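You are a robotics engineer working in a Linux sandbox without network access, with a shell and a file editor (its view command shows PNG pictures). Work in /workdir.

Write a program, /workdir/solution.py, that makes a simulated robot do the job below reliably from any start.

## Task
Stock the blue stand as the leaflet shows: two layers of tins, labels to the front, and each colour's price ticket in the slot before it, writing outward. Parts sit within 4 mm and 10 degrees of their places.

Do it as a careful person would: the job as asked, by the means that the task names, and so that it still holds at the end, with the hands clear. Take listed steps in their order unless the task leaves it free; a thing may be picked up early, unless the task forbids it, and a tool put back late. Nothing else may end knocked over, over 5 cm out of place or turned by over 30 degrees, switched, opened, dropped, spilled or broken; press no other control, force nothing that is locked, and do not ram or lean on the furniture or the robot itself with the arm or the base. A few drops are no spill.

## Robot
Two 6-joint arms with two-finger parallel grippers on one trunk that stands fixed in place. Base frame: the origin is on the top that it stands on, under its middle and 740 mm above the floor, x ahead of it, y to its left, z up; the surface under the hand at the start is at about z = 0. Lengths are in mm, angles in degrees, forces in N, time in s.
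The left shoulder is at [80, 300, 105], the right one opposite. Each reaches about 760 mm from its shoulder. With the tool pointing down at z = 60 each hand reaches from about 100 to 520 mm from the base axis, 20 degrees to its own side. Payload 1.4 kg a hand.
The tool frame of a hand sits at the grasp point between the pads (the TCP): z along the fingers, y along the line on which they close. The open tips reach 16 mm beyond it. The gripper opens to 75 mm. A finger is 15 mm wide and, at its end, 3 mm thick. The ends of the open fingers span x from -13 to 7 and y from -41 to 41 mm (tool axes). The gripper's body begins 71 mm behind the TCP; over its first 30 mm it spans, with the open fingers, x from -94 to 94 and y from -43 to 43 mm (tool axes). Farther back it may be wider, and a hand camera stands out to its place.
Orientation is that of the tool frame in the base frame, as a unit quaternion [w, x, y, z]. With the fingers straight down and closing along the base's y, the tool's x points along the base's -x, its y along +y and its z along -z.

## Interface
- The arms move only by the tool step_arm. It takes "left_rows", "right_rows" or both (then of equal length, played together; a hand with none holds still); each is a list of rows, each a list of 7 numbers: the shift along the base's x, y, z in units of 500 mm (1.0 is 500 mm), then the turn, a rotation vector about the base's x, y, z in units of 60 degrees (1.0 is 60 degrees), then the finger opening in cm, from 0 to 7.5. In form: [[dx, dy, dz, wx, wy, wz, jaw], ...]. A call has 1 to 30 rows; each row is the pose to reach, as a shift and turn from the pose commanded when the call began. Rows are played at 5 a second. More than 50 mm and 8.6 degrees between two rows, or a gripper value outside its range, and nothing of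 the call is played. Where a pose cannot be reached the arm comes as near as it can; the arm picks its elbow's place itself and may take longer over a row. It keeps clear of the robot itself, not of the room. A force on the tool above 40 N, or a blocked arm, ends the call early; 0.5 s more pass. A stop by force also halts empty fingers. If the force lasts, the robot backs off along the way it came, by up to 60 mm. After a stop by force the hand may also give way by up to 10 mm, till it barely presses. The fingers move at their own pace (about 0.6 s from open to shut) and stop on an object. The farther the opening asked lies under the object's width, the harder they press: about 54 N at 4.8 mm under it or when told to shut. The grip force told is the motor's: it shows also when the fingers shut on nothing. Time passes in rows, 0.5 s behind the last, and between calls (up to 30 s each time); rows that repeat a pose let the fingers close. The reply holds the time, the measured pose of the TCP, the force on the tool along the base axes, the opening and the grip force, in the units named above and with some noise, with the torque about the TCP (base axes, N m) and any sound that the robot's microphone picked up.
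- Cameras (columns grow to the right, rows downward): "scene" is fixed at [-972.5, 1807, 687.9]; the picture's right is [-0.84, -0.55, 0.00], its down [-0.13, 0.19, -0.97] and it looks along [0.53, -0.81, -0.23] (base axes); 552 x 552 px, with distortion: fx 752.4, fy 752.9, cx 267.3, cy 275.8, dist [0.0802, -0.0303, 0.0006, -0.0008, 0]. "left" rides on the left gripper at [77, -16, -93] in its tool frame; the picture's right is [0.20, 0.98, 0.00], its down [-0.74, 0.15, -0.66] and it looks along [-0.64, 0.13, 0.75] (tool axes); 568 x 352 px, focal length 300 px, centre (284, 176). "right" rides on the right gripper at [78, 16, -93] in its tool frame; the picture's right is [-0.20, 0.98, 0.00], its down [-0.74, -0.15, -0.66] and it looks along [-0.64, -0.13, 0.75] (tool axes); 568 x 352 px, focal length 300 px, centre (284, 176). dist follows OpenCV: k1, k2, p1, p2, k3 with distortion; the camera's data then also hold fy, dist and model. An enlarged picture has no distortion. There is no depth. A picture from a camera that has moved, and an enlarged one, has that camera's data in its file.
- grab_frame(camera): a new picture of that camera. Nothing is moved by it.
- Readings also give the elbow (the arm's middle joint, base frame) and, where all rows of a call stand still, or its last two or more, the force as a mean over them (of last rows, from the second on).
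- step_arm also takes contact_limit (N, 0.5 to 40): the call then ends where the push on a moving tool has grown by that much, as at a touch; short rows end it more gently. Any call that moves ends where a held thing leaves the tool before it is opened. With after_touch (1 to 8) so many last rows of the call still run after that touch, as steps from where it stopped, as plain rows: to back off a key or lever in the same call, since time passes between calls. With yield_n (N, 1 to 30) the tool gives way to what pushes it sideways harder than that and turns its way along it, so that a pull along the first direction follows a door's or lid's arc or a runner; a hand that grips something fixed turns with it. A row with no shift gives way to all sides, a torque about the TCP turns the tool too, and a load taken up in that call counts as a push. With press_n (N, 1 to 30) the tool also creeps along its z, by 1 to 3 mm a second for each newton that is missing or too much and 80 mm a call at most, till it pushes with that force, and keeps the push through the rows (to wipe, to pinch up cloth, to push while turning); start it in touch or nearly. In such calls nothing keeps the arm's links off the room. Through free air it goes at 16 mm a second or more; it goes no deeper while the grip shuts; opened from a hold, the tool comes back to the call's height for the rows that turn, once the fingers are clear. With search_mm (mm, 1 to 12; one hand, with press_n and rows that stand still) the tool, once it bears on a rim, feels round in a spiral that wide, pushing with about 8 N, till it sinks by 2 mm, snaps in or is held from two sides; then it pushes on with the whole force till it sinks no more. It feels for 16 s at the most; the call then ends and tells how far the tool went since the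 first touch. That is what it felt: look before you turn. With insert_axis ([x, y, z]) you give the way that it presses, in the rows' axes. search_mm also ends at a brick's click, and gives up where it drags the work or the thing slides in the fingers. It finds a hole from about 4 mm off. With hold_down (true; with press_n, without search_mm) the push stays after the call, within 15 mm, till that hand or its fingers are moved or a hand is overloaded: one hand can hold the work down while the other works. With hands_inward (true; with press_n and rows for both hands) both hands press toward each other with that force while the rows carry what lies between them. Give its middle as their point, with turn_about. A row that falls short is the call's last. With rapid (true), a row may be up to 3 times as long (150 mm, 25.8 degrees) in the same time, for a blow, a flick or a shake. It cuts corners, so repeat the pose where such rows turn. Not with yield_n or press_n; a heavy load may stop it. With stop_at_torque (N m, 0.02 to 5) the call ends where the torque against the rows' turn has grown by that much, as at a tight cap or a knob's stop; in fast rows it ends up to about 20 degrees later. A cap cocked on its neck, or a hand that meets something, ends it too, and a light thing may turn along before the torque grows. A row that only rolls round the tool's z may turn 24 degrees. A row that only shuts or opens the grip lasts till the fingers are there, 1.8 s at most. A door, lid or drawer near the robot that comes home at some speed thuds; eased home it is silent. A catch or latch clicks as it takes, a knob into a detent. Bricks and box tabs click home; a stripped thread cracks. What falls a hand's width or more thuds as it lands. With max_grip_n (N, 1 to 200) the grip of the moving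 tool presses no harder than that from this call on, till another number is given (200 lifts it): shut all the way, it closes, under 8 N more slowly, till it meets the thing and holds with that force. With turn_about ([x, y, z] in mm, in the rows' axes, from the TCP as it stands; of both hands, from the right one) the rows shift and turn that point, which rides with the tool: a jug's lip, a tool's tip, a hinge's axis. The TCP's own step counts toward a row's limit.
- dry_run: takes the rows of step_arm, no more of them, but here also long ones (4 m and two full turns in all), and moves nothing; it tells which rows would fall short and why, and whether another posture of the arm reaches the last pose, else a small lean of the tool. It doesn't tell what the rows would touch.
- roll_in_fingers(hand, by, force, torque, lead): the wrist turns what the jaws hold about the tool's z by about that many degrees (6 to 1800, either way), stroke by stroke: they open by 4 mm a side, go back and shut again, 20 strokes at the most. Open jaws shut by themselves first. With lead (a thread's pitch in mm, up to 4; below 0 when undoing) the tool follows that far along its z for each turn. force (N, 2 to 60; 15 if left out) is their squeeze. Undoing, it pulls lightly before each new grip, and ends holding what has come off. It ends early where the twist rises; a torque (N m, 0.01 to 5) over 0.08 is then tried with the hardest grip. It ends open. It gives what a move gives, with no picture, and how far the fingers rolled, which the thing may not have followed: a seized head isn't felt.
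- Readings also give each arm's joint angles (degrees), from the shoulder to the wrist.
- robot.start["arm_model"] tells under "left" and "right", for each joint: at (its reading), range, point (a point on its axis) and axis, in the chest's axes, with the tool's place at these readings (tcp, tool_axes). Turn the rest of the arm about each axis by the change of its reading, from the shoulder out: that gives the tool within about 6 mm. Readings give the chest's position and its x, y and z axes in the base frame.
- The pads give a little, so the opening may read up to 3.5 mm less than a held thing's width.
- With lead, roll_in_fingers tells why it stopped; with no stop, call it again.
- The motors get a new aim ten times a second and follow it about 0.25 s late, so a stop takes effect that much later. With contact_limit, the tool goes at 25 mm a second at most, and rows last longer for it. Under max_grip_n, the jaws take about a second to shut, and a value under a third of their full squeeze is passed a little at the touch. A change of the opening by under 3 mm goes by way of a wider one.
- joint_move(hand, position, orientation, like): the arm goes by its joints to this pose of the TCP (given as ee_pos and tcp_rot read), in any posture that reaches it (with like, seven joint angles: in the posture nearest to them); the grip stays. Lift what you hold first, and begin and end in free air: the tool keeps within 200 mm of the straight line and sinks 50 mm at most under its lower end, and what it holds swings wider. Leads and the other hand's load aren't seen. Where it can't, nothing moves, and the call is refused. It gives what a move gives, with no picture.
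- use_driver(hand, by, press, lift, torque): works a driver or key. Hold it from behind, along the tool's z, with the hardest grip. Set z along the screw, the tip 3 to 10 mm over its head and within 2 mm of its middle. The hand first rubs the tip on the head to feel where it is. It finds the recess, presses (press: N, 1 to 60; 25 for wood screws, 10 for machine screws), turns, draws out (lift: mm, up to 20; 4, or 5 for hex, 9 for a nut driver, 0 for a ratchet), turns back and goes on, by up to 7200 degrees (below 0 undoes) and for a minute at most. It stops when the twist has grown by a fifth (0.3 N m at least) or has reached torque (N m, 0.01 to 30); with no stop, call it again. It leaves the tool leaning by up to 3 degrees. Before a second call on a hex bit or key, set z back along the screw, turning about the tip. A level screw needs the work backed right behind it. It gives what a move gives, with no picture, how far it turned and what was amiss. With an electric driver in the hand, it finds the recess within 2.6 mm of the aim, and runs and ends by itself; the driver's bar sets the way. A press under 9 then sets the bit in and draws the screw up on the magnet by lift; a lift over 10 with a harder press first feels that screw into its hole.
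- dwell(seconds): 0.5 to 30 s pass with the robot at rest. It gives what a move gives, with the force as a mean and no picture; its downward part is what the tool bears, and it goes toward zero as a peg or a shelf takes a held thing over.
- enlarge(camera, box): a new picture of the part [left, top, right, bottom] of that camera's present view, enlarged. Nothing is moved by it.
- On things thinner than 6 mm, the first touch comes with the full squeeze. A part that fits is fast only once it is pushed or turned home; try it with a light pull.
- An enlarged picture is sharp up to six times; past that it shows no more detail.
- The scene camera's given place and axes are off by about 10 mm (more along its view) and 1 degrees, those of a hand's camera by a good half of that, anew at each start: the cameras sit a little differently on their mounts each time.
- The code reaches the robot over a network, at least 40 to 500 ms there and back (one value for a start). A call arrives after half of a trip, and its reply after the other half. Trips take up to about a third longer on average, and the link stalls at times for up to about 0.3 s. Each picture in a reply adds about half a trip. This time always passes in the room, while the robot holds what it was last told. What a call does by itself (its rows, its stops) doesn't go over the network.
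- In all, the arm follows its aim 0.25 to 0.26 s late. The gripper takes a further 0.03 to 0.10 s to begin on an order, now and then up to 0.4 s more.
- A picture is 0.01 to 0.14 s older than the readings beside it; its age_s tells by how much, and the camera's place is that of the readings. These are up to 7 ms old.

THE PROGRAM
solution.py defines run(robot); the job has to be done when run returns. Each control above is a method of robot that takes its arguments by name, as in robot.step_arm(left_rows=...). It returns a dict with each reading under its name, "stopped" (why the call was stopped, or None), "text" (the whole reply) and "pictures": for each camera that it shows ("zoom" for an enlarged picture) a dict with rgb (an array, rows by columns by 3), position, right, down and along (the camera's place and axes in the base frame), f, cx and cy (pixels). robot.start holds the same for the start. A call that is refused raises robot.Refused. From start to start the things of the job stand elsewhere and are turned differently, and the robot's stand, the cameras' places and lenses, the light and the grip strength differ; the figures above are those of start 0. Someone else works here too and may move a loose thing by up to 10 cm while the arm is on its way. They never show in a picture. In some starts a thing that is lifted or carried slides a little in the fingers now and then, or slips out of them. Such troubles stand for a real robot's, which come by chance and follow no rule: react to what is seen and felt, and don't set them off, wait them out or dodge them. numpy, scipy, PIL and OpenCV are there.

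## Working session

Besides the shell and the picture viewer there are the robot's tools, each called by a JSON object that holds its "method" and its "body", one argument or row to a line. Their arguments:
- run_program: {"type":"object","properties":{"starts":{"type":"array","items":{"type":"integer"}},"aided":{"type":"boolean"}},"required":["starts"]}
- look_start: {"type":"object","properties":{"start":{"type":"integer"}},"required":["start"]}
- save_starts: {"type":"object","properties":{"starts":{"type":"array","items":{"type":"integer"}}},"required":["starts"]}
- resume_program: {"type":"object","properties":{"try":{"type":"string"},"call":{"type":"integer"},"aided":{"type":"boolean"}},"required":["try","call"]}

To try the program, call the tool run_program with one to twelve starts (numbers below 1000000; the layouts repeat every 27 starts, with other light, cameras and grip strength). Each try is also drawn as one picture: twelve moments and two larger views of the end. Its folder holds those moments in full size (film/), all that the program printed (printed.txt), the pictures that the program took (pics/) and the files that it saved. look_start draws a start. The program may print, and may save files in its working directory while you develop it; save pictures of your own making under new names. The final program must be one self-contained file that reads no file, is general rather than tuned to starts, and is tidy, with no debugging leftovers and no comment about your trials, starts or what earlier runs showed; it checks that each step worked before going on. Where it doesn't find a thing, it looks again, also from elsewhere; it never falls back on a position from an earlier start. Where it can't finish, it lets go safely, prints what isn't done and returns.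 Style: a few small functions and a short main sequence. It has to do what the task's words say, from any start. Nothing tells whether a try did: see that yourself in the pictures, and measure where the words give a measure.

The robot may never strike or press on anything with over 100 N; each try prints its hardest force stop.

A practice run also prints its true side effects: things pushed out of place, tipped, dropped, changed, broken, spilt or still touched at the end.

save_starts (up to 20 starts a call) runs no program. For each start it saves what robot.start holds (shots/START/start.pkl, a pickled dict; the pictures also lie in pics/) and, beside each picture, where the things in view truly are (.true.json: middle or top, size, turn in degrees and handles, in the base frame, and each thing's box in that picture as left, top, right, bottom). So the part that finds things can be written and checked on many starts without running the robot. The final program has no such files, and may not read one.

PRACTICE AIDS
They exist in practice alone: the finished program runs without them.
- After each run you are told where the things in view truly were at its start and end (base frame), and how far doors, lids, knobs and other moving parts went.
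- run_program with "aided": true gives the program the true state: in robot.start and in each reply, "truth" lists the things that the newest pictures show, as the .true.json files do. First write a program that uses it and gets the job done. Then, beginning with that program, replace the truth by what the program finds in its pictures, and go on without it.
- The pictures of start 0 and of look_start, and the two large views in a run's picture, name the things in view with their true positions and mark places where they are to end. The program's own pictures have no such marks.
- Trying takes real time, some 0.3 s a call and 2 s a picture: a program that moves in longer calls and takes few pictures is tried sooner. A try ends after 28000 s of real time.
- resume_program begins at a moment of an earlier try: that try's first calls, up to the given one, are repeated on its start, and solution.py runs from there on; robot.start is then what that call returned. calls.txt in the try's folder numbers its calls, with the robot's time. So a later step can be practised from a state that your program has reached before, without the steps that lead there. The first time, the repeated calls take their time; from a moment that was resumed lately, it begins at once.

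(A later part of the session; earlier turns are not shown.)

View /workdir/dev/m0.png

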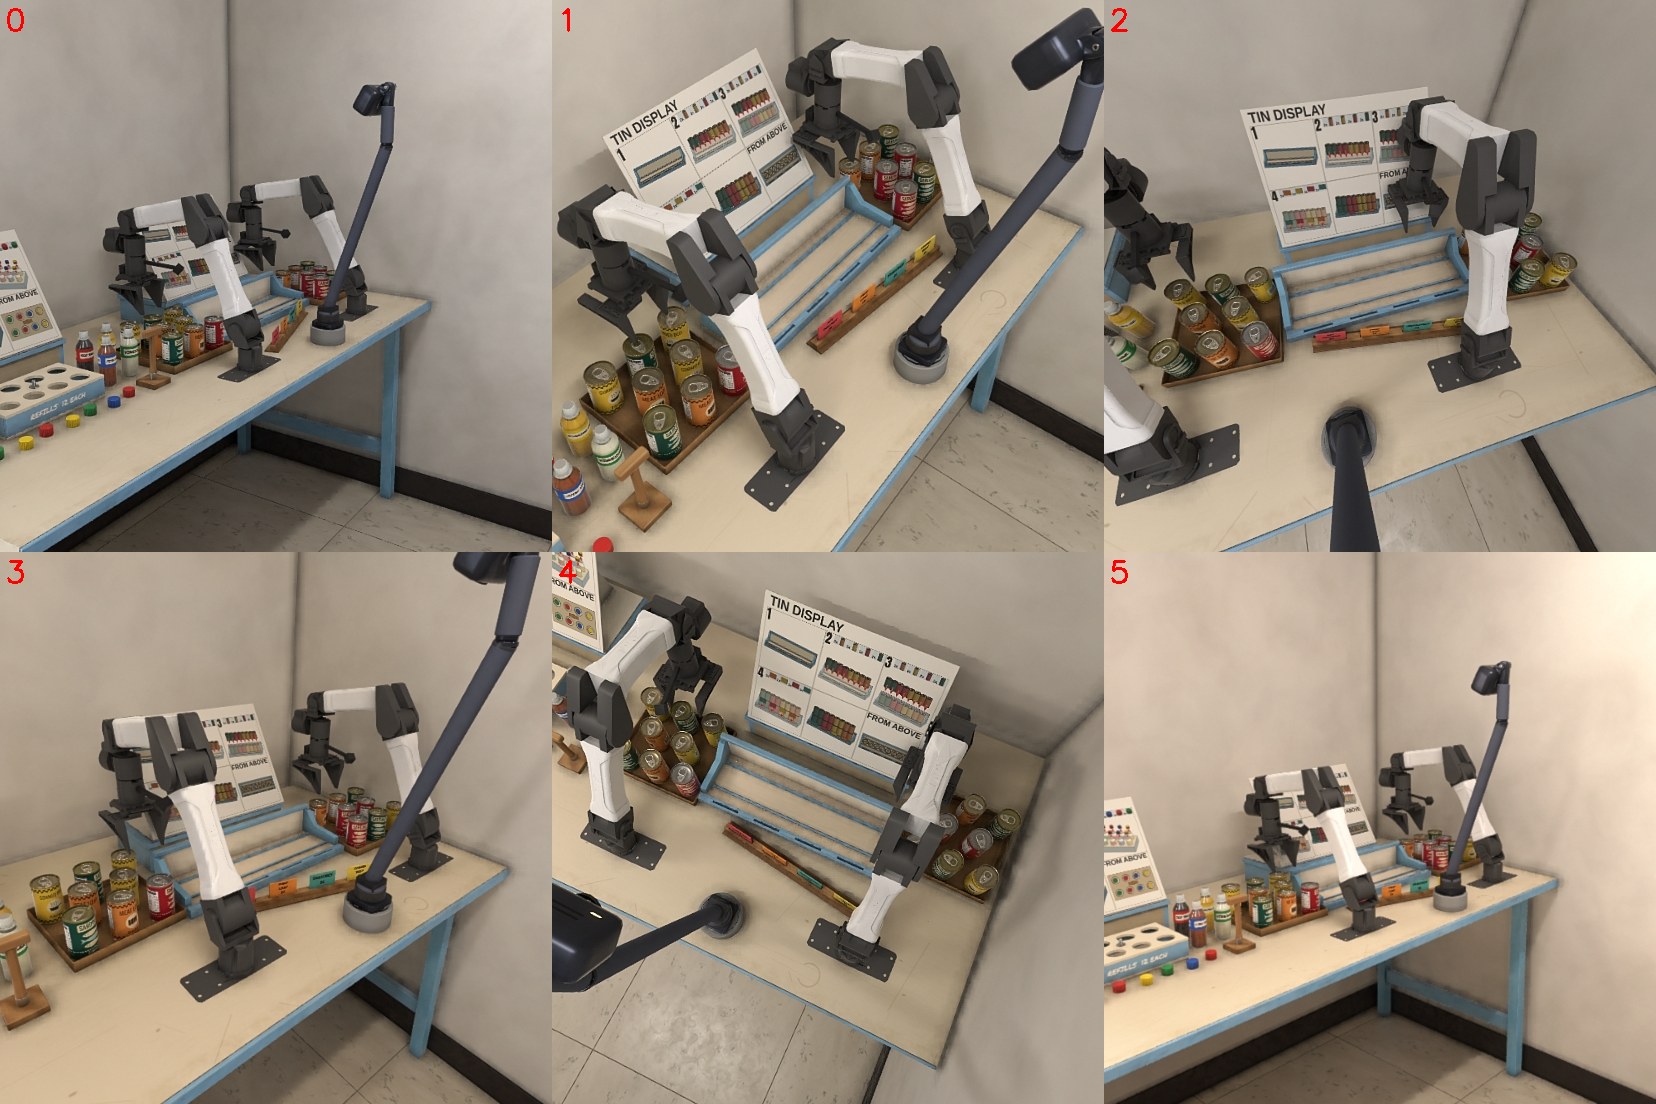

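View /workdir/dev/m1.png

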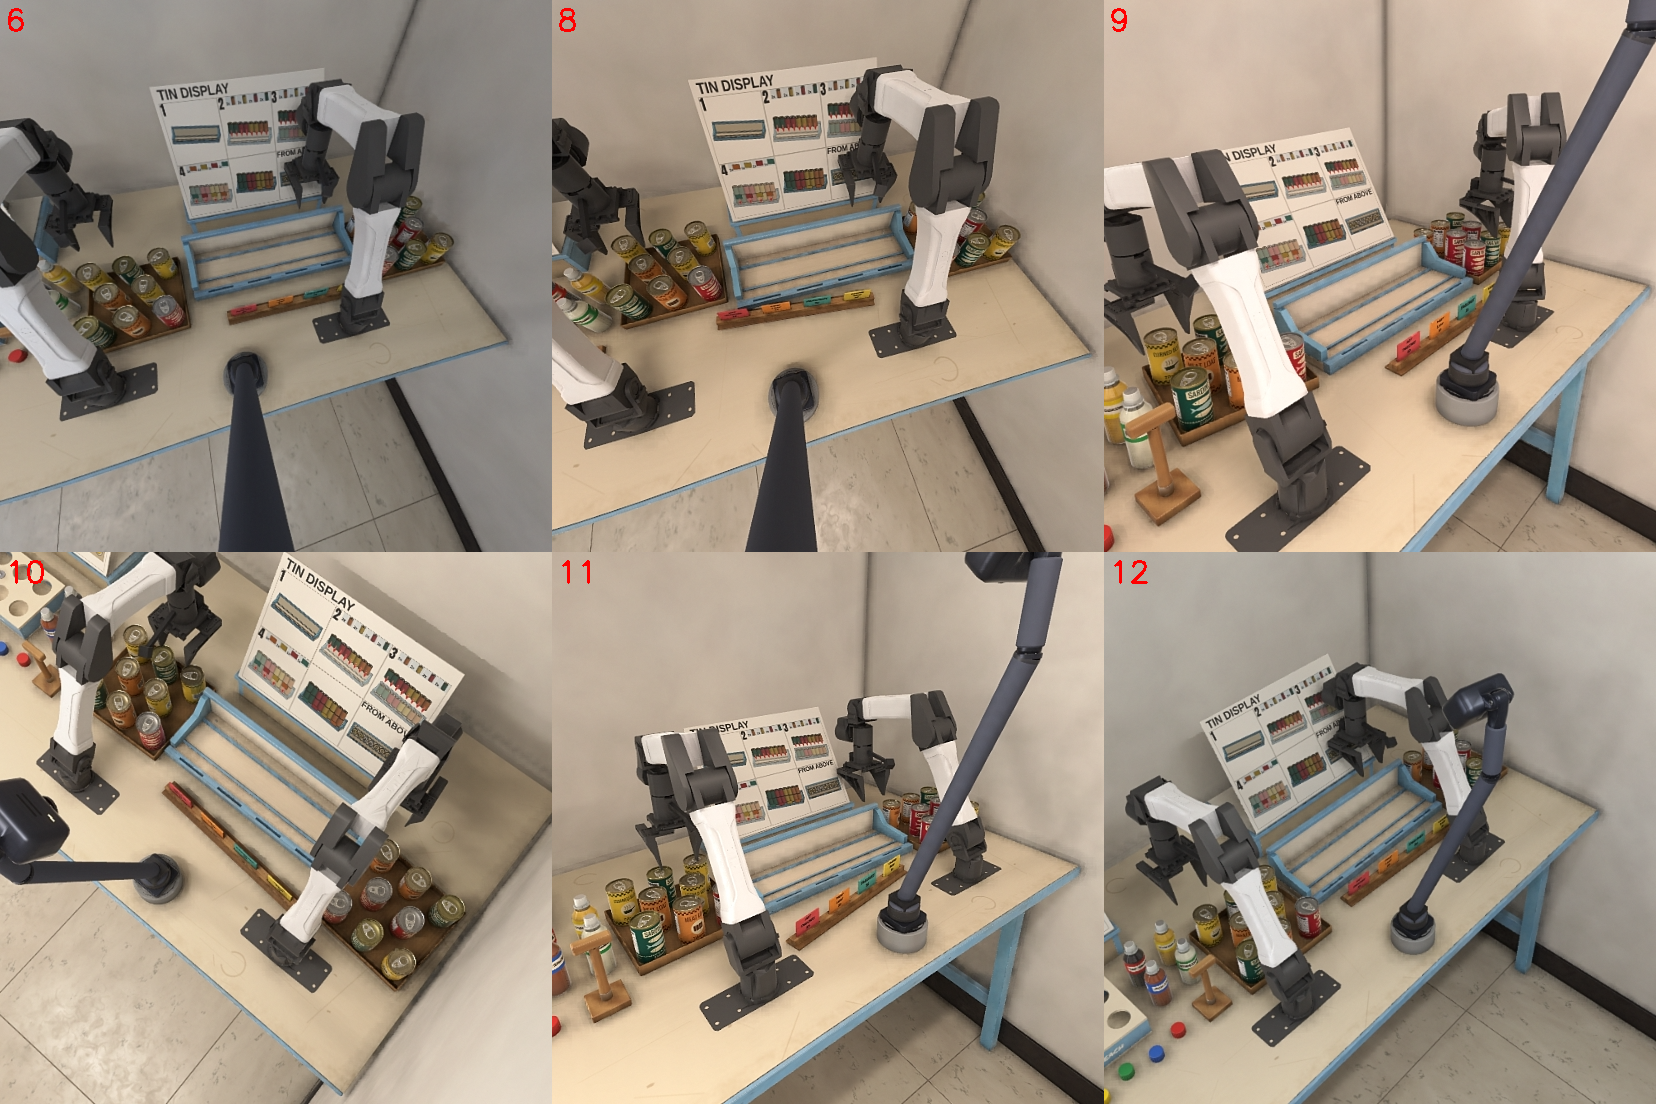

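```bash
cd /workdir; cat > solution.py <<'E'
import numpy as np
def proj(p, X):
    d=np.array(X)-p['position']
    z=d@p['along']
    return np.array([p['cx']+p['f']*(d@p['right'])/z, p['cy']+p['f']*(d@p['down'])/z])
def run(robot):
    p=robot.start['pictures']['scene']
    print([t for t in robot.start.get('truth',[])])
    for X,r in (([480,-40,130],260),([480,40,200],100),([480,-120,200],100),([460,40,80],100),([460,-120,80],100),([460,-200,80],100),([300,-50,10],240)):
        c=proj(p,X); s=r*p['f']/np.linalg.norm(np.array(X)-p['position'])
        box=[int(max(0,c[0]-s)),int(max(0,c[1]-s)),int(min(551,c[0]+s)),int(min(551,c[1]+s))]
        o=robot.enlarge(camera='scene',box=box)
        print(box,{k:(v if k!='rgb' else v.shape) for k,v in o['pictures']['zoom'].items()})
        print(o['text'])
E
python3 - <<'E'
import json,os
for s in sorted(int(s) for s in os.listdir('shots')):
    T=json.load(open(f'shots/{s}/pics/000_scene.true.json'))['things']
    print(s,len(T),[ (t['centre'][:2],t['yaw']) for t in T if 'ticket' in t['name']], set(t['name'] for t in T if 'tin' not in t['name']))
    print('    ',' '.join('%s(%d,%d,%d)'%(t['name'][:2],*t['centre'][:2],t['yaw']) for t in T if 'tin' in t['name']))
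E
```

```text
0 16 [([156.0, -61.0], -72.0), ([94.0, 128.0], -72.0), ([188.0, -156.0], -72.0)] {'price ticket'}
     sa(209,-417,-124) sa(226,406,-68) sa(359,-499,-111) sa(368,318,-32) ch(285,-374,-112) ch(210,-334,-117) ch(285,-458,-20) ch(220,241,-45) co(368,235,-151) co(293,279,-100) co(375,400,-86) me(357,-331,-56) me(299,362,-107)
1 16 [([154.0, -149.0], -96.0), ([176.0, 50.0], -96.0), ([143.0, -248.0], -96.0)] {'price ticket'}
     sa(259,-427,-123) sa(246,419,-67) sa(410,-506,-110) sa(389,333,-31) ch(333,-383,-111) ch(257,-344,-116) ch(335,-466,-19) ch(241,254,-45) co(390,249,-150) co(261,-509,-108) co(315,293,-99) co(395,415,-86) me(405,-338,-55)
2 16 [([168.0, -204.0], -99.0), ([201.0, -8.0], -99.0), ([152.0, -303.0], -99.0)] {'price ticket'}
     sa(213,-512,-129) sa(240,303,-70) sa(355,-607,-116) sa(380,211,-33) ch(292,-476,-117) ch(221,-429,-122) ch(285,-559,-25) ch(228,138,-47) co(377,127,-153) co(207,-594,-115) co(303,174,-102) co(388,293,-88) me(368,-439,-61)
3 16 [([131.0, -1.0], -107.0), ([190.0, 190.0], -107.0), ([102.0, -96.0], -107.0)] {'price ticket'}
     sa(226,-320,-125) sa(265,495,-62) sa(374,-404,-112) sa(416,423,-25) ch(302,-278,-113) ch(228,-237,-118) ch(301,-362,-21) ch(276,330,-39) co(424,340,-145) co(226,-402,-111) co(345,376,-94) co(413,505,-80) me(376,-236,-57)
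4 16 [([161.0, -147.0], -99.0), ([191.0, 50.0], -99.0), ([146.0, -245.0], -99.0)] {'price ticket'}
     sa(323,-421,-126) sa(249,390,-65) sa(470,-507,-112) sa(395,309,-29) ch(399,-380,-113) ch(325,-338,-118) ch(397,-464,-21) ch(249,225,-43) co(398,225,-149) co(322,-503,-111) co(322,266,-97) co(397,391,-84) me(473,-339,-57)
5 16 [([124.0, -8.0], -107.0)] {'price ticket'}
     sa(234,-322,-122) sa(251,495,-68) sa(386,-399,-109) sa(394,409,-31) ch(308,-277,-110) ch(232,-239,-115) ch(311,-360,-18) ch(245,330,-45) co(394,325,-151) co(238,-404,-108) co(319,369,-99) co(399,491,-86) me(379,-231,-54) me(324,452,-107) me(248,414,-76)
6 16 [([151.0, -230.0], -91.0), ([155.0, -30.0], -91.0)] {'price ticket'}
     sa(190,-523,-124) sa(186,314,-63) sa(340,-603,-110) sa(334,238,-27) ch(265,-479,-111) ch(189,-439,-116) ch(266,-563,-19) ch(192,149,-41) co(341,154,-146) co(191,-605,-109) co(263,192,-95) co(334,320,-82) me(337,-435,-56) me(262,276,-102)
8 16 [([188.0, -100.0], -96.0), ([209.0, 98.0], -96.0), ([177.0, -199.0], -96.0)] {'price ticket'}
     sa(215,-528,-124) sa(294,316,-64) sa(365,-610,-111) sa(442,238,-28) ch(216,-445,-117) ch(291,-569,-20) ch(299,150,-41) co(448,154,-147) co(216,-610,-110) co(370,194,-96) co(443,320,-82) me(363,-442,-56) me(370,277,-103)
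9 16 [([150.0, -236.0], -90.0), ([149.0, -37.0], -90.0), ([150.0, -336.0], -90.0)] {'price ticket'}
     sa(265,-522,-121) sa(297,314,-78) sa(419,-594,-107) sa(422,203,-41) ch(338,-475,-109) ch(260,-439,-113) ch(343,-558,-17) ch(262,152,-55) co(408,121,-161) co(271,-604,-106) co(342,177,-109) co(442,283,-96) me(407,-427,-53)
10 16 [([155.0, -112.0], -94.0), ([170.0, 86.0], -94.0), ([147.0, -211.0], -94.0)] {'price ticket'}
     sa(180,-411,-129) sa(232,397,-64) sa(322,-506,-116) sa(380,320,-27) ch(259,-375,-117) ch(188,-329,-122) ch(252,-458,-25) ch(237,232,-41) co(386,236,-147) co(174,-493,-115) co(308,275,-96) co(381,402,-82) me(335,-338,-61)
11 16 [([155.0, -49.0], -80.0), ([122.0, 148.0], -80.0), ([172.0, -147.0], -80.0)] {'price ticket'}
     sa(260,420,-65) sa(362,-504,-111) sa(407,341,-28) ch(289,-379,-112) ch(214,-338,-117) ch(288,-463,-20) ch(263,254,-42) co(411,257,-148) co(213,-503,-110) co(334,297,-96) co(408,423,-83) me(362,-336,-57) me(335,380,-104)
12 16 [([176.0, -218.0], -93.0), ([185.0, -19.0], -93.0), ([172.0, -318.0], -93.0)] {'price ticket'}
     sa(219,-517,-123) sa(188,309,-67) sa(370,-595,-110) sa(333,225,-30) ch(294,-472,-111) ch(296,-556,-19) ch(186,144,-44) co(334,141,-150) co(259,184,-98) co(337,307,-85) me(366,-427,-55) me(262,267,-106) me(187,228,-75)
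13 16 [([157.0, -123.0], -87.0), ([147.0, 76.0], -87.0), ([162.0, -223.0], -87.0)] {'price ticket'}
     sa(220,-474,-120) sa(240,350,-69) sa(375,-543,-106) sa(381,260,-33) ch(292,-425,-108) ch(214,-391,-112) ch(298,-508,-16) ch(231,185,-47) co(379,176,-152) co(227,-555,-105) co(305,222,-101) co(389,341,-87) me(361,-376,-52)
14 16 [([175.0, -107.0], -93.0), ([186.0, 92.0], -93.0), ([170.0, -207.0], -93.0)] {'price ticket'}
     sa(186,-405,-132) sa(343,399,-68) sa(324,-505,-118) sa(486,312,-31) ch(266,-372,-119) ch(197,-322,-124) ch(255,-455,-27) ch(337,233,-45) co(486,228,-151) co(411,272,-99) co(491,394,-86) me(343,-338,-63) me(416,355,-107)
15 16 [([174.0, -172.0], -93.0), ([185.0, 27.0], -93.0), ([169.0, -271.0], -93.0)] {'price ticket'}
     sa(202,-522,-121) sa(207,315,-65) sa(356,-594,-107) sa(353,234,-29) ch(275,-474,-109) ch(198,-439,-113) ch(280,-558,-17) ch(207,150,-43) co(356,150,-148) co(208,-603,-106) co(279,191,-97) co(355,316,-84) me(345,-427,-53)
16 16 [([165.0, -211.0], -95.0), ([181.0, -12.0], -95.0), ([156.0, -310.0], -95.0)] {'price ticket'}
     sa(265,-521,-119) sa(218,293,-57) sa(421,-590,-106) sa(374,234,-21) ch(337,-472,-107) ch(259,-439,-112) ch(344,-556,-15) ch(243,129,-34) co(390,152,-140) co(273,-603,-105) co(308,181,-89) co(365,315,-75) me(406,-423,-51)
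17 16 [([173.0, -103.0], -80.0), ([140.0, 93.0], -80.0), ([190.0, -202.0], -80.0)] {'price ticket'}
     sa(190,-419,-126) sa(232,407,-65) sa(338,-504,-112) sa(378,327,-29) ch(266,-378,-113) ch(192,-336,-118) ch(264,-461,-21) ch(233,242,-43) co(381,243,-148) co(189,-501,-111) co(305,284,-97) co(380,409,-83) me(340,-336,-57)
18 16 [([169.0, -150.0], -94.0), ([182.0, 49.0], -94.0), ([162.0, -249.0], -94.0)] {'price ticket'}
     sa(213,-471,-125) sa(344,360,-76) sa(362,-554,-111) sa(473,254,-39) ch(289,-429,-112) ch(214,-388,-117) ch(288,-513,-20) ch(316,197,-53) co(462,171,-159) co(394,225,-107) co(490,335,-94) me(362,-386,-57) me(411,307,-115)
19 16 [([148.0, -104.0], -87.0), ([137.0, 94.0], -87.0), ([153.0, -204.0], -87.0)] {'price ticket'}
     sa(218,411,-63) sa(326,-503,-111) sa(367,335,-27) ch(251,-378,-112) ch(176,-338,-117) ch(251,-462,-20) ch(225,246,-41) co(373,252,-146) co(177,-503,-110) co(295,290,-95) co(367,417,-82) me(324,-335,-56) me(294,373,-102)
20 16 [([182.0, -224.0], -84.0), ([161.0, -26.0], -84.0), ([192.0, -323.0], -84.0)] {'price ticket'}
     sa(199,-518,-127) sa(238,299,-59) sa(345,-606,-113) sa(392,234,-23) ch(276,-478,-115) ch(203,-435,-119) ch(273,-562,-23) ch(257,135,-37) co(404,151,-142) co(196,-600,-112) co(324,184,-91) co(386,316,-78) me(351,-438,-59)
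21 16 [([161.0, -81.0], -93.0), ([171.0, 118.0], -93.0), ([157.0, -180.0], -93.0)] {'price ticket'}
     sa(206,-423,-124) sa(195,388,-58) sa(356,-504,-110) sa(350,327,-21) ch(282,-379,-112) ch(206,-340,-116) ch(282,-463,-20) co(365,245,-141) co(208,-505,-109) co(284,275,-89) co(342,409,-76) me(354,-336,-56) me(274,358,-97)
22 16 [([207.0, -128.0], -90.0), ([208.0, 71.0], -90.0), ([207.0, -228.0], -90.0)] {'price ticket'}
     sa(177,-420,-124) sa(315,397,-68) sa(327,-501,-110) sa(458,310,-31) ch(252,-377,-112) ch(176,-337,-116) ch(252,-460,-20) ch(309,232,-45) co(458,226,-151) co(383,270,-99) co(463,392,-86) me(324,-333,-56) me(388,353,-107)
23 16 [([149.0, -161.0], -94.0), ([163.0, 38.0], -94.0), ([143.0, -260.0], -94.0)] {'price ticket'}
     sa(167,-471,-122) sa(307,360,-65) sa(320,-547,-109) sa(453,279,-29) ch(241,-425,-110) ch(164,-388,-115) ch(244,-509,-18) ch(308,194,-43) co(456,195,-148) co(171,-553,-107) co(380,236,-97) co(455,361,-84) me(312,-379,-54)
24 16 [([194.0, -165.0], -89.0), ([190.0, 34.0], -89.0), ([196.0, -264.0], -89.0)] {'price ticket'}
     sa(148,-507,-126) sa(211,316,-66) sa(294,-594,-113) sa(356,233,-30) ch(225,-467,-114) ch(151,-424,-119) ch(222,-550,-22) ch(210,151,-44) co(359,149,-149) co(146,-589,-112) co(283,191,-98) co(360,315,-84) me(299,-426,-58)
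25 16 [([128.0, -2.0], -104.0), ([104.0, -99.0], -104.0)] {'price ticket'}
     sa(244,-319,-124) sa(200,494,-58) sa(393,-401,-111) sa(355,431,-22) ch(320,-276,-112) ch(245,-236,-117) ch(319,-360,-20) ch(221,330,-36) co(368,348,-142) co(245,-401,-110) co(287,380,-90) co(348,513,-77) me(392,-233,-56) me(279,463,-98)
26 16 [([187.0, -138.0], -84.0), ([167.0, 60.0], -84.0), ([197.0, -237.0], -84.0)] {'price ticket'}
     sa(213,-421,-125) sa(210,399,-64) sa(362,-504,-111) sa(358,320,-28) ch(289,-379,-112) ch(214,-338,-117) ch(288,-463,-20) ch(214,234,-42) co(362,236,-148) co(285,276,-96) co(359,402,-83) me(362,-336,-57) me(286,359,-104)
34 16 [([134.0, -32.0], -102.0), ([175.0, 163.0], -102.0), ([113.0, -130.0], -102.0)] {'price ticket'}
     sa(295,-325,-124) sa(288,519,-67) sa(445,-405,-110) sa(431,433,-31) ch(370,-281,-112) ch(295,-242,-116) ch(371,-365,-20) ch(283,354,-45) co(431,349,-150) co(296,-407,-109) co(356,393,-99) co(436,515,-86) me(442,-237,-56)
```

{"method": "run_program", "body": {
  "starts": [4,10],
  "aided": true
}}

```text
start 4: the program ran to its end; ended at 1 s after 7 calls; force stops 0; side effects: none; picture: runs/004_start4/film.png
truly, at the start (base frame, mm): sardine tin middle [323.0, -421.0, 48.0], turned -126.0 degrees; sardine tin middle [249.0, 390.0, 48.0], turned -65.0 degrees; sardine tin middle [470.0, -507.0, 48.0], turned -112.0 degrees; sardine tin middle [395.0, 309.0, 48.0], turned -29.0 degrees; price ticket middle [161.0, -147.0, 29.0], turned -99.0 degrees; chili sardine tin middle [399.0, -380.0, 48.0], turned -113.0 degrees; chili sardine tin middle [325.0, -338.0, 48.0], turned -118.0 degrees; chili sardine tin middle [397.0, -464.0, 48.0], turned -21.0 degrees; chili sardine tin middle [249.0, 225.0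, 48.0], turned -43.0 degrees; price ticket middle [191.0, 50.0, 29.0], turned -99.0 degrees; corned beef tin middle [398.0, 225.0, 48.0], turned -149.0 degrees; corned beef tin middle [322.0, -503.0, 48.0], turned -111.0 degrees; corned beef tin middle [322.0, 266.0, 48.0], turned -97.0 degrees; corned beef tin middle [397.0, 391.0, 48.0], turned -84.0 degrees; price ticket middle [146.0, -245.0, 29.0], turned -99.0 degrees; meat loaf tin middle [473.0, -339.0, 48.0], turned -57.0 degrees
truly, at the end (base frame, mm): sardine tin middle [323.0, -421.0, 48.0], turned -126.0 degrees; sardine tin middle [249.0, 390.0, 48.0], turned -65.0 degrees; sardine tin middle [470.0, -507.0, 48.0], turned -112.0 degrees; sardine tin middle [395.0, 309.0, 48.0], turned -29.0 degrees; price ticket middle [161.0, -147.0, 29.0], turned -99.0 degrees; chili sardine tin middle [399.0, -380.0, 48.0], turned -113.0 degrees; chili sardine tin middle [325.0, -338.0, 48.0], turned -118.0 degrees; chili sardine tin middle [397.0, -464.0, 48.0], turned -21.0 degrees; chili sardine tin middle [249.0, 225.0, 48.0], turned -43.0 degrees; price ticket middle [191.0, 50.0, 29.0], turned -99.0 degrees; corned beef tin middle [398.0, 225.0, 48.0], turned -149.0 degrees; corned beef tin middle [322.0, -503.0, 48.0], turned -111.0 degrees; corned beef tin middle [322.0, 266.0, 48.0], turned -97.0 degrees; corned beef tin middle [397.0, 391.0, 48.0], turned -84.0 degrees; price ticket middle [146.0, -245.0, 29.0], turned -99.0 degrees; meat loaf tin middle [473.0, -339.0, 48.0], turned -57.0 degrees
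245.0, 29.0], 'size': [66.0, 3.0, 46.0], 'yaw': -99.0, 'tilt': 0, 'foot_top_z': [6.0, 52.0]}, {'name': 'meat loaf tin', 'centre': [473.0, -339.0, 48.0], 'size': [54.0, 54.0, 88.0], 'yaw': -57.0, 'tilt': 0, 'foot_top_z': [4.0, 91.0]}]
[172, 68, 392, 287] {'position': array([ -52.1, -247.8, 1175.9]), 'right': array([ 0.4197, -0.9077,  0.    ]), 'down': array([-0.8651, -0.4   , -0.3027]), 'along': array([ 0.2748,  0.127 , -0.9531]), 'f': 1268.5, 'cx': 239.2, 'cy': 520.2, 'age_s': 0.089, 'rgb': (552, 552, 3)}
2.52 times; it has an f, cx and cy of its own
[206, 105, 294, 192] {'position': array([ -52.1, -247.8, 1175.9]), 'right': array([ 0.4197, -0.9077,  0.    ]), 'down': array([-0.8651, -0.4   , -0.3027]), 'along': array([ 0.2748,  0.127 , -0.9531]), 'f': 3170.0, 'cx': 384.2, 'cy': 1071.2, 'age_s': 0.07, 'rgb': (552, 552, 3)}
6.29 times; it has an f, cx and cy of its own
[271, 131, 361, 221] {'position': array([ -52.1, -247.8, 1175.9]), 'right': array([ 0.4197, -0.9077,  0.    ]), 'down': array([-0.8651, -0.4   , -0.3027]), 'along': array([ 0.2748,  0.127 , -0.9531]), 'f': 3097.6, 'cx': -22.8, 'cy': 886.1, 'age_s': 0.087, 'rgb': (552, 552, 3)}
6.15 times; it has an f, cx and cy of its own
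[207, 141, 288, 222] {'position': array([ -52.1, -247.8, 1175.9]), 'right': array([ 0.4197, -0.9077,  0.    ]), 'down': array([-0.8651, -0.4   , -0.3027]), 'along': array([ 0.2748,  0.127 , -0.9531]), 'f': 3440.1, 'cx': 410.9, 'cy': 916.9, 'age_s': 0.104, 'rgb': (552, 552, 3)}
6.83 times; it has an f, cx and cy of its own
[267, 166, 350, 249] {'position': array([ -52.1, -247.8, 1175.9]), 'right': array([ 0.4197, -0.9077,  0.    ]), 'down': array([-0.8651, -0.4   , -0.3027]), 'along': array([ 0.2748,  0.127 , -0.9531]), 'f': 3354.9, 'cx': 2.1, 'cy': 729.1, 'age_s': 0.055, 'rgb': (552, 552, 3)}
6.66 times; it has an f, cx and cy of its own
[298, 179, 381, 262] {'position': array([ -52.1, -247.8, 1175.9]), 'right': array([ 0.4197, -0.9077,  0.    ]), 'down': array([-0.8651, -0.4   , -0.3027]), 'along': array([ 0.2748,  0.127 , -0.9531]), 'f': 3361.6, 'cx': -204.5, 'cy': 643.8, 'age_s': 0.072, 'rgb': (552, 552, 3)}
6.67 times; it has an f, cx and cy of its own
[156, 165, 352, 361] {'position': array([ -52.1, -247.8, 1175.9]), 'right': array([ 0.4197, -0.9077,  0.    ]), 'down': array([-0.8651, -0.4   , -0.3027]), 'along': array([ 0.2748,  0.127 , -0.9531]), 'f': 1423.3, 'cx': 313.0, 'cy': 311.8, 'age_s': 0.099, 'rgb': (552, 552, 3)}
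2.83 times; it has an f, cx and cy of its own

start 10: the program ran to its end; ended at 1 s after 7 calls; force stops 0; side effects: none; picture: runs/004_start10/film.png
truly, at the start (base frame, mm): sardine tin middle [180.0, -411.0, 48.0], turned -129.0 degrees; sardine tin middle [232.0, 397.0, 48.0], turned -64.0 degrees; sardine tin middle [322.0, -506.0, 48.0], turned -116.0 degrees; sardine tin middle [380.0, 320.0, 48.0], turned -27.0 degrees; price ticket middle [155.0, -112.0, 29.0], turned -94.0 degrees; chili sardine tin middle [259.0, -375.0, 48.0], turned -117.0 degrees; chili sardine tin middle [188.0, -329.0, 48.0], turned -122.0 degrees; chili sardine tin middle [252.0, -458.0, 48.0], turned -25.0 degrees; chili sardine tin middle [237.0, 232.0, 48.0], turned -41.0 degrees; price ticket middle [170.0, 86.0, 29.0], turned -94.0 degrees; corned beef tin middle [386.0, 236.0, 48.0], turned -147.0 degrees; corned beef tin middle [174.0, -493.0, 48.0], turned -115.0 degrees; corned beef tin middle [308.0, 275.0, 48.0], turned -96.0 degrees; corned beef tin middle [381.0, 402.0, 48.0], turned -82.0 degrees; price ticket middle [147.0, -211.0, 29.0], turned -94.0 degrees; meat loaf tin middle [335.0, -338.0, 48.0], turned -61.0 degrees
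truly, at the end (base frame, mm): sardine tin middle [180.0, -411.0, 48.0], turned -129.0 degrees; sardine tin middle [232.0, 397.0, 48.0], turned -64.0 degrees; sardine tin middle [322.0, -506.0, 48.0], turned -116.0 degrees; sardine tin middle [380.0, 320.0, 48.0], turned -27.0 degrees; price ticket middle [155.0, -112.0, 29.0], turned -94.0 degrees; chili sardine tin middle [259.0, -375.0, 48.0], turned -117.0 degrees; chili sardine tin middle [188.0, -329.0, 48.0], turned -122.0 degrees; chili sardine tin middle [252.0, -458.0, 48.0], turned -25.0 degrees; chili sardine tin middle [237.0, 232.0, 48.0], turned -41.0 degrees; price ticket middle [170.0, 86.0, 29.0], turned -94.0 degrees; corned beef tin middle [386.0, 236.0, 48.0], turned -147.0 degrees; corned beef tin middle [174.0, -493.0, 48.0], turned -115.0 degrees; corned beef tin middle [308.0, 275.0, 48.0], turned -96.0 degrees; corned beef tin middle [381.0, 402.0, 48.0], turned -82.0 degrees; price ticket middle [147.0, -211.0, 29.0], turned -94.0 degrees; meat loaf tin middle [335.0, -338.0, 48.0], turned -61.0 degrees
1.0, 29.0], 'size': [66.0, 3.0, 46.0], 'yaw': -94.0, 'tilt': 0, 'foot_top_z': [6.0, 52.0]}, {'name': 'meat loaf tin', 'centre': [335.0, -338.0, 48.0], 'size': [54.0, 54.0, 88.0], 'yaw': -61.0, 'tilt': 0, 'foot_top_z': [4.0, 91.0]}]
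[205, 36, 447, 278] {'position': array([-147.7, -399.2, 1445.6]), 'right': array([ 0.6395, -0.7688,  0.    ]), 'down': array([-0.7278, -0.6055, -0.322 ]), 'along': array([ 0.2475,  0.2059, -0.9468]), 'f': 1599.0, 'cx': 142.4, 'cy': 545.3, 'age_s': 0.052, 'rgb': (552, 552, 3)}
2.29 times; it has an f, cx and cy of its own
[250, 70, 346, 165] {'position': array([-147.7, -399.2, 1445.6]), 'right': array([ 0.6395, -0.7688,  0.    ]), 'down': array([-0.7278, -0.6055, -0.322 ]), 'along': array([ 0.2475,  0.2059, -0.9468]), 'f': 4026.2, 'cx': 99.1, 'cy': 1183.3, 'age_s': 0.024, 'rgb': (552, 552, 3)}
5.77 times; it has an f, cx and cy of its own
[311, 113, 410, 212] {'position': array([-147.7, -399.2, 1445.6]), 'right': array([ 0.6395, -0.7688,  0.    ]), 'down': array([-0.7278, -0.6055, -0.322 ]), 'along': array([ 0.2475,  0.2059, -0.9468]), 'f': 3905.9, 'cx': -243.5, 'cy': 906.8, 'age_s': 0.02, 'rgb': (552, 552, 3)}
5.59 times; it has an f, cx and cy of its own
[245, 108, 335, 198] {'position': array([-147.7, -399.2, 1445.6]), 'right': array([ 0.6395, -0.7688,  0.    ]), 'down': array([-0.7278, -0.6055, -0.322 ]), 'along': array([ 0.2475,  0.2059, -0.9468]), 'f': 4286.8, 'cx': 136.8, 'cy': 1026.6, 'age_s': 0.03, 'rgb': (552, 552, 3)}
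6.14 times; it has an f, cx and cy of its own
[302, 150, 394, 241] {'position': array([-147.7, -399.2, 1445.6]), 'right': array([ 0.6395, -0.7688,  0.    ]), 'down': array([-0.7278, -0.6055, -0.322 ]), 'along': array([ 0.2475,  0.2059, -0.9468]), 'f': 4202.6, 'cx': -208.8, 'cy': 757.6, 'age_s': 0.026, 'rgb': (552, 552, 3)}
6.02 times; it has an f, cx and cy of its own
[331, 171, 424, 264] {'position': array([-147.7, -399.2, 1445.6]), 'right': array([ 0.6395, -0.7688,  0.    ]), 'down': array([-0.7278, -0.6055, -0.322 ]), 'along': array([ 0.2475,  0.2059, -0.9468]), 'f': 4158.0, 'cx': -378.3, 'cy': 622.2, 'age_s': 0.022, 'rgb': (552, 552, 3)}
5.95 times; it has an f, cx and cy of its own
[166, 133, 383, 350] {'position': array([-147.7, -399.2, 1445.6]), 'right': array([ 0.6395, -0.7688,  0.    ]), 'down': array([-0.7278, -0.6055, -0.322 ]), 'along': array([ 0.2475,  0.2059, -0.9468]), 'f': 1780.0, 'cx': 257.5, 'cy': 362.8, 'age_s': 0.028, 'rgb': (552, 552, 3)}
2.55 times; it has an f, cx and cy of its own
```

```bash
cd /workdir; ls -R runs/004_start4; cat runs/004_start4/calls.txt
```

```text
runs/004_start4:
calls.txt
film
film.png
pics
printed.txt
solution.py

runs/004_start4/film:
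00_0s.png
01_0s.png
02_0s.png
03_0s.png
04_0s.png
05_0s.png
06_1s.png
07_1s.png
08_1s.png
09_1s.png
10_1s.png
11_1s.png

runs/004_start4/pics:
000_left.json
000_left.png
000_right.json
000_right.png
000_scene.json
000_scene.png
001_zoom.json
001_zoom.png
002_zoom.json
002_zoom.png
003_zoom.json
003_zoom.png
004_zoom.json
004_zoom.png
005_zoom.json
005_zoom.png
006_zoom.json
006_zoom.png
007_zoom.json
007_zoom.png
1 0.1 s enlarge
2 0.3 s enlarge
3 0.5 s enlarge
4 0.6 s enlarge
5 0.8 s enlarge
6 0.9 s enlarge
7 1.1 s enlarge
```

View /workdir/runs/004_start4/film.png

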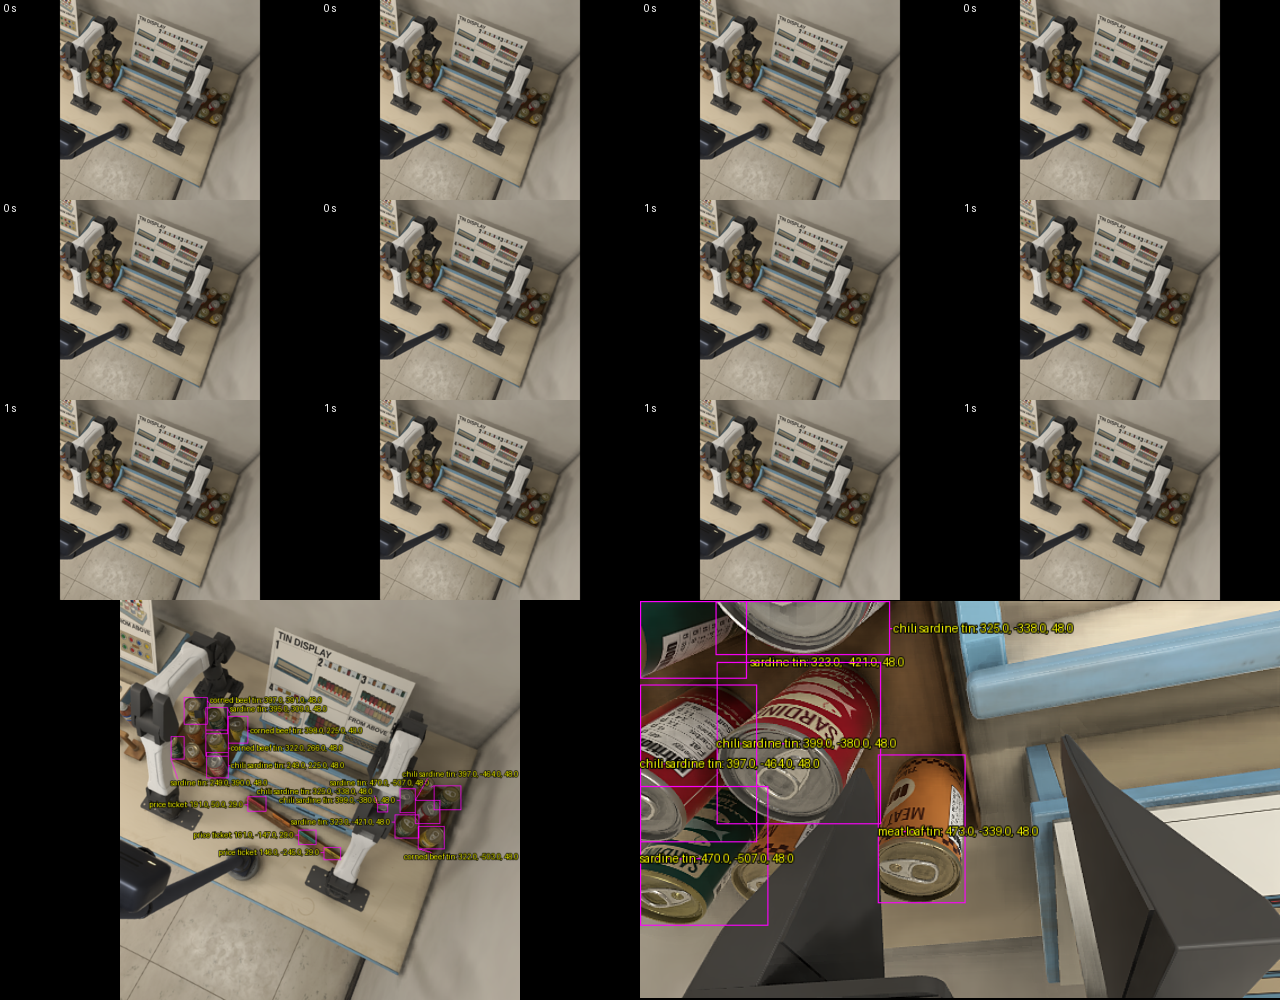

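```bash
cd /workdir; cat > dev/tile.py <<'E'
import sys,numpy as np,cv2
from PIL import Image
def tile(files,out,cols=3,scale=1.0,label=True,rot=False):
    ims=[np.array(Image.open(f).convert('RGB')) if isinstance(f,str) else f for f in files]
    if rot: ims=[i[::-1,::-1] for i in ims]
    ims=[cv2.resize(i,None,fx=scale,fy=scale,interpolation=cv2.INTER_AREA if scale<1 else cv2.INTER_CUBIC) for i in ims]
    h=max(i.shape[0] for i in ims); w=max(i.shape[1] for i in ims)
    rows=(len(ims)+cols-1)//cols
    M=np.zeros((rows*h,cols*w,3),np.uint8)
    for k,i in enumerate(ims):
        if i.ndim==2: i=np.dstack([i]*3)
        i=np.ascontiguousarray(i)
        if label: cv2.putText(i,files[k].split('/')[-1][:-4] if isinstance(files[k],str) else str(k),(3,14),0,.5,(255,0,255),1)
        M[k//cols*h:k//cols*h+i.shape[0],k%cols*w:k%cols*w+i.shape[1]]=i
    Image.fromarray(M).save(out)
if __name__=='__main__':
    tile(sys.argv[4:],sys.argv[1],int(sys.argv[2]),abs(float(sys.argv[3])),rot=sys.argv[3].startswith('-'))
E
python3 dev/tile.py dev/a.png 3 1 runs/004_start4/pics/00[2-7]_zoom.png
```

```text
(no output)
```

View /workdir/dev/a.png

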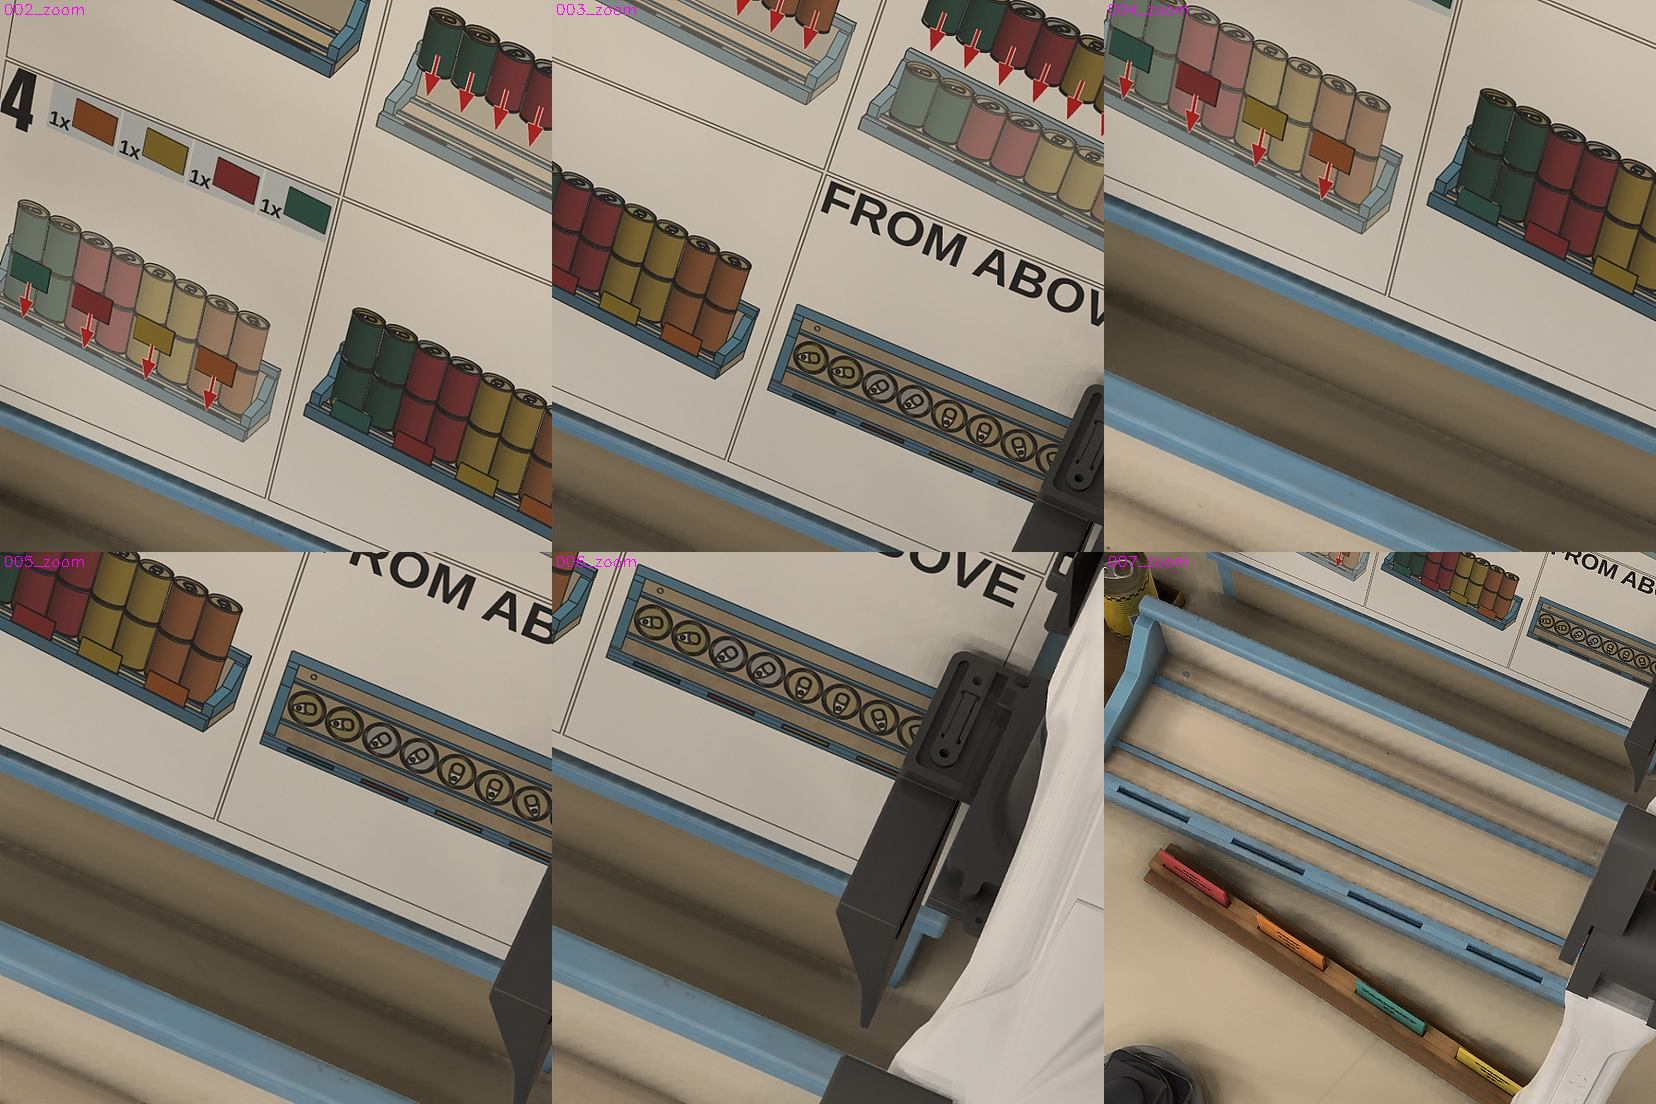

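```bash
cd /workdir; cat > dev/kin.py <<'E'
import numpy as np
from scipy.spatial.transform import Rotation as Rot
def rot(v): return Rot.from_rotvec(v).as_matrix()
def rotvec(R): return Rot.from_matrix(R).as_rotvec()
def pose(R,p):
    T=np.eye(4);T[:3,:3]=R;T[:3,3]=p;return T
def quat_pose(p,q): return pose(Rot.from_quat([q[1],q[2],q[3],q[0]]).as_matrix(),p)
def tool_rot(az,tilt=0):
    """az: azimuth of -x_tool (the way the camera looks); tilt: fingers lean that way"""
    return rot([0,0,np.radians(az)])@rot([0,-np.radians(tilt),0])@np.diag([-1.,1,-1])
class Kin:
    def __init__(s,start,hand):
        m=start['arm_model'][hand]; k=[0,1,3,4,5,6]
        s.at=np.radians(np.array(m['at'])[k]); s.lim=np.radians(np.array(m['range'])[k])
        s.pt=np.array(m['point'])[k]+start['chest position']; s.ax=np.array(m['axis'])[k]
        s.ax/=np.linalg.norm(s.ax,axis=1)[:,None]
        s.T0=pose(Rot.from_matrix(np.array(m['tool_axes']).T).as_matrix(),np.array(m['tcp'])+start['chest position'])
        s.K=np.array([[[0,-a[2],a[1]],[a[2],0,-a[0]],[-a[1],a[0],0]] for a in s.ax])
    def chain(s,q):
        R=np.eye(3);t=np.zeros(3);P=[];A=[]
        for i in range(6):
            P.append(R@s.pt[i]+t);A.append(R@s.ax[i])
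            d=q[i]-s.at[i]; Q=np.eye(3)+np.sin(d)*s.K[i]+(1-np.cos(d))*s.K[i]@s.K[i]
            t=t+R@(s.pt[i]-Q@s.pt[i]);R=R@Q
        return pose(R,t)@s.T0,np.array(P),np.array(A)
    def fk(s,q): return s.chain(q)[0]
    def ik(s,T,q=None,clip=True):
        if q is None:
            q=s.at.copy(); d=T[:3,3]-s.pt[0]; q[0]=np.arctan2(d[1],d[0])*s.ax[0][2]
        q=np.array(q)
        for it in range(60):
            F,P,A=s.chain(q)
            e=np.r_[T[:3,3]-F[:3,3],200*rotvec(T[:3,:3]@F[:3,:3].T)]
            if np.linalg.norm(e)<.05: break
            J=np.vstack([np.cross(A,F[:3,3]-P).T,200*A.T])
            dq=np.linalg.solve(J.T@J+100*np.eye(6),J.T@e)
            q=q+dq*min(1,.5/np.abs(dq).max())
            if clip: q=np.clip(q,s.lim[:,0],s.lim[:,1])
        return q,np.linalg.norm(e)
    def margin(s,q): return np.degrees(np.minimum(q-s.lim[:,0],s.lim[:,1]-q)).min()
E
cat > dev/reach.py <<'E'
import pickle,sys;sys.path.insert(0,'dev')
from kin import *
st=pickle.load(open('shots/0/start.pkl','rb'))
k=Kin(st,'left')
np.set_printoptions(precision=0,suppress=True,linewidth=200)
for z in (85,110,175,200):
  for tilt in (0,15,25,35):
    row=[]
    for y in range(250,-351,-50):
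        best=-99
        for az in (-60,-75,-90,-105):
            q,e=k.ik(pose(tool_rot(az,tilt),[300,y,z]))
            if e<1: best=max(best,k.margin(q))
        row.append(best)
    print(z,tilt,np.array(row))
E
python3 dev/reach.py
```

```text
85 0 [ 22.  22.  21.  20.  17.  13.   5. -99. -99. -99. -99. -99. -99.]
85 15 [ 30.  33.  34.  35.  34.  32.  28.  21. -99. -99. -99. -99. -99.]
85 25 [ 35.  40.  43.  46.  47.  46.  44.  39.  32. -99. -99. -99. -99.]
85 35 [ 40.  43.  46.  51.  55.  60.  59.  57.  52.  44. -99. -99. -99.]
110 0 [ 16.  16.  16.  14.  12.   7. -99. -99. -99. -99. -99. -99. -99.]
110 15 [ 24.  27.  28.  29.  29.  26.  22.  14. -99. -99. -99. -99. -99.]
110 25 [ 29.  34.  38.  40.  41.  40.  38.  34.  26. -99. -99. -99. -99.]
110 35 [ 34.  41.  47.  51.  54.  55.  54.  51.  47.  38. -99. -99. -99.]
175 0 [  1.   1.   1. -99. -99. -99. -99. -99. -99. -99. -99. -99. -99.]
175 15 [ 10.  12.  14.  14.  13.  10.   4. -99. -99. -99. -99. -99. -99.]
175 25 [ 15.  19.  23.  25.  26.  25.  23.  16. -99. -99. -99. -99. -99.]
175 35 [ 19.  26.  32.  36.  39.  40.  39.  36.  30. -99. -99. -99. -99.]
200 0 [-99 -99 -99 -99 -99 -99 -99 -99 -99 -99 -99 -99 -99]
200 15 [  4.   6.   8.   8.   7.   3. -99. -99. -99. -99. -99. -99. -99.]
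200 25 [  9.  14.  17.  19.  20.  19.  16.   7. -99. -99. -99. -99. -99.]
200 35 [ 14.  21.  27.  31.  33.  34.  33.  30.  22. -99. -99. -99. -99.]
```

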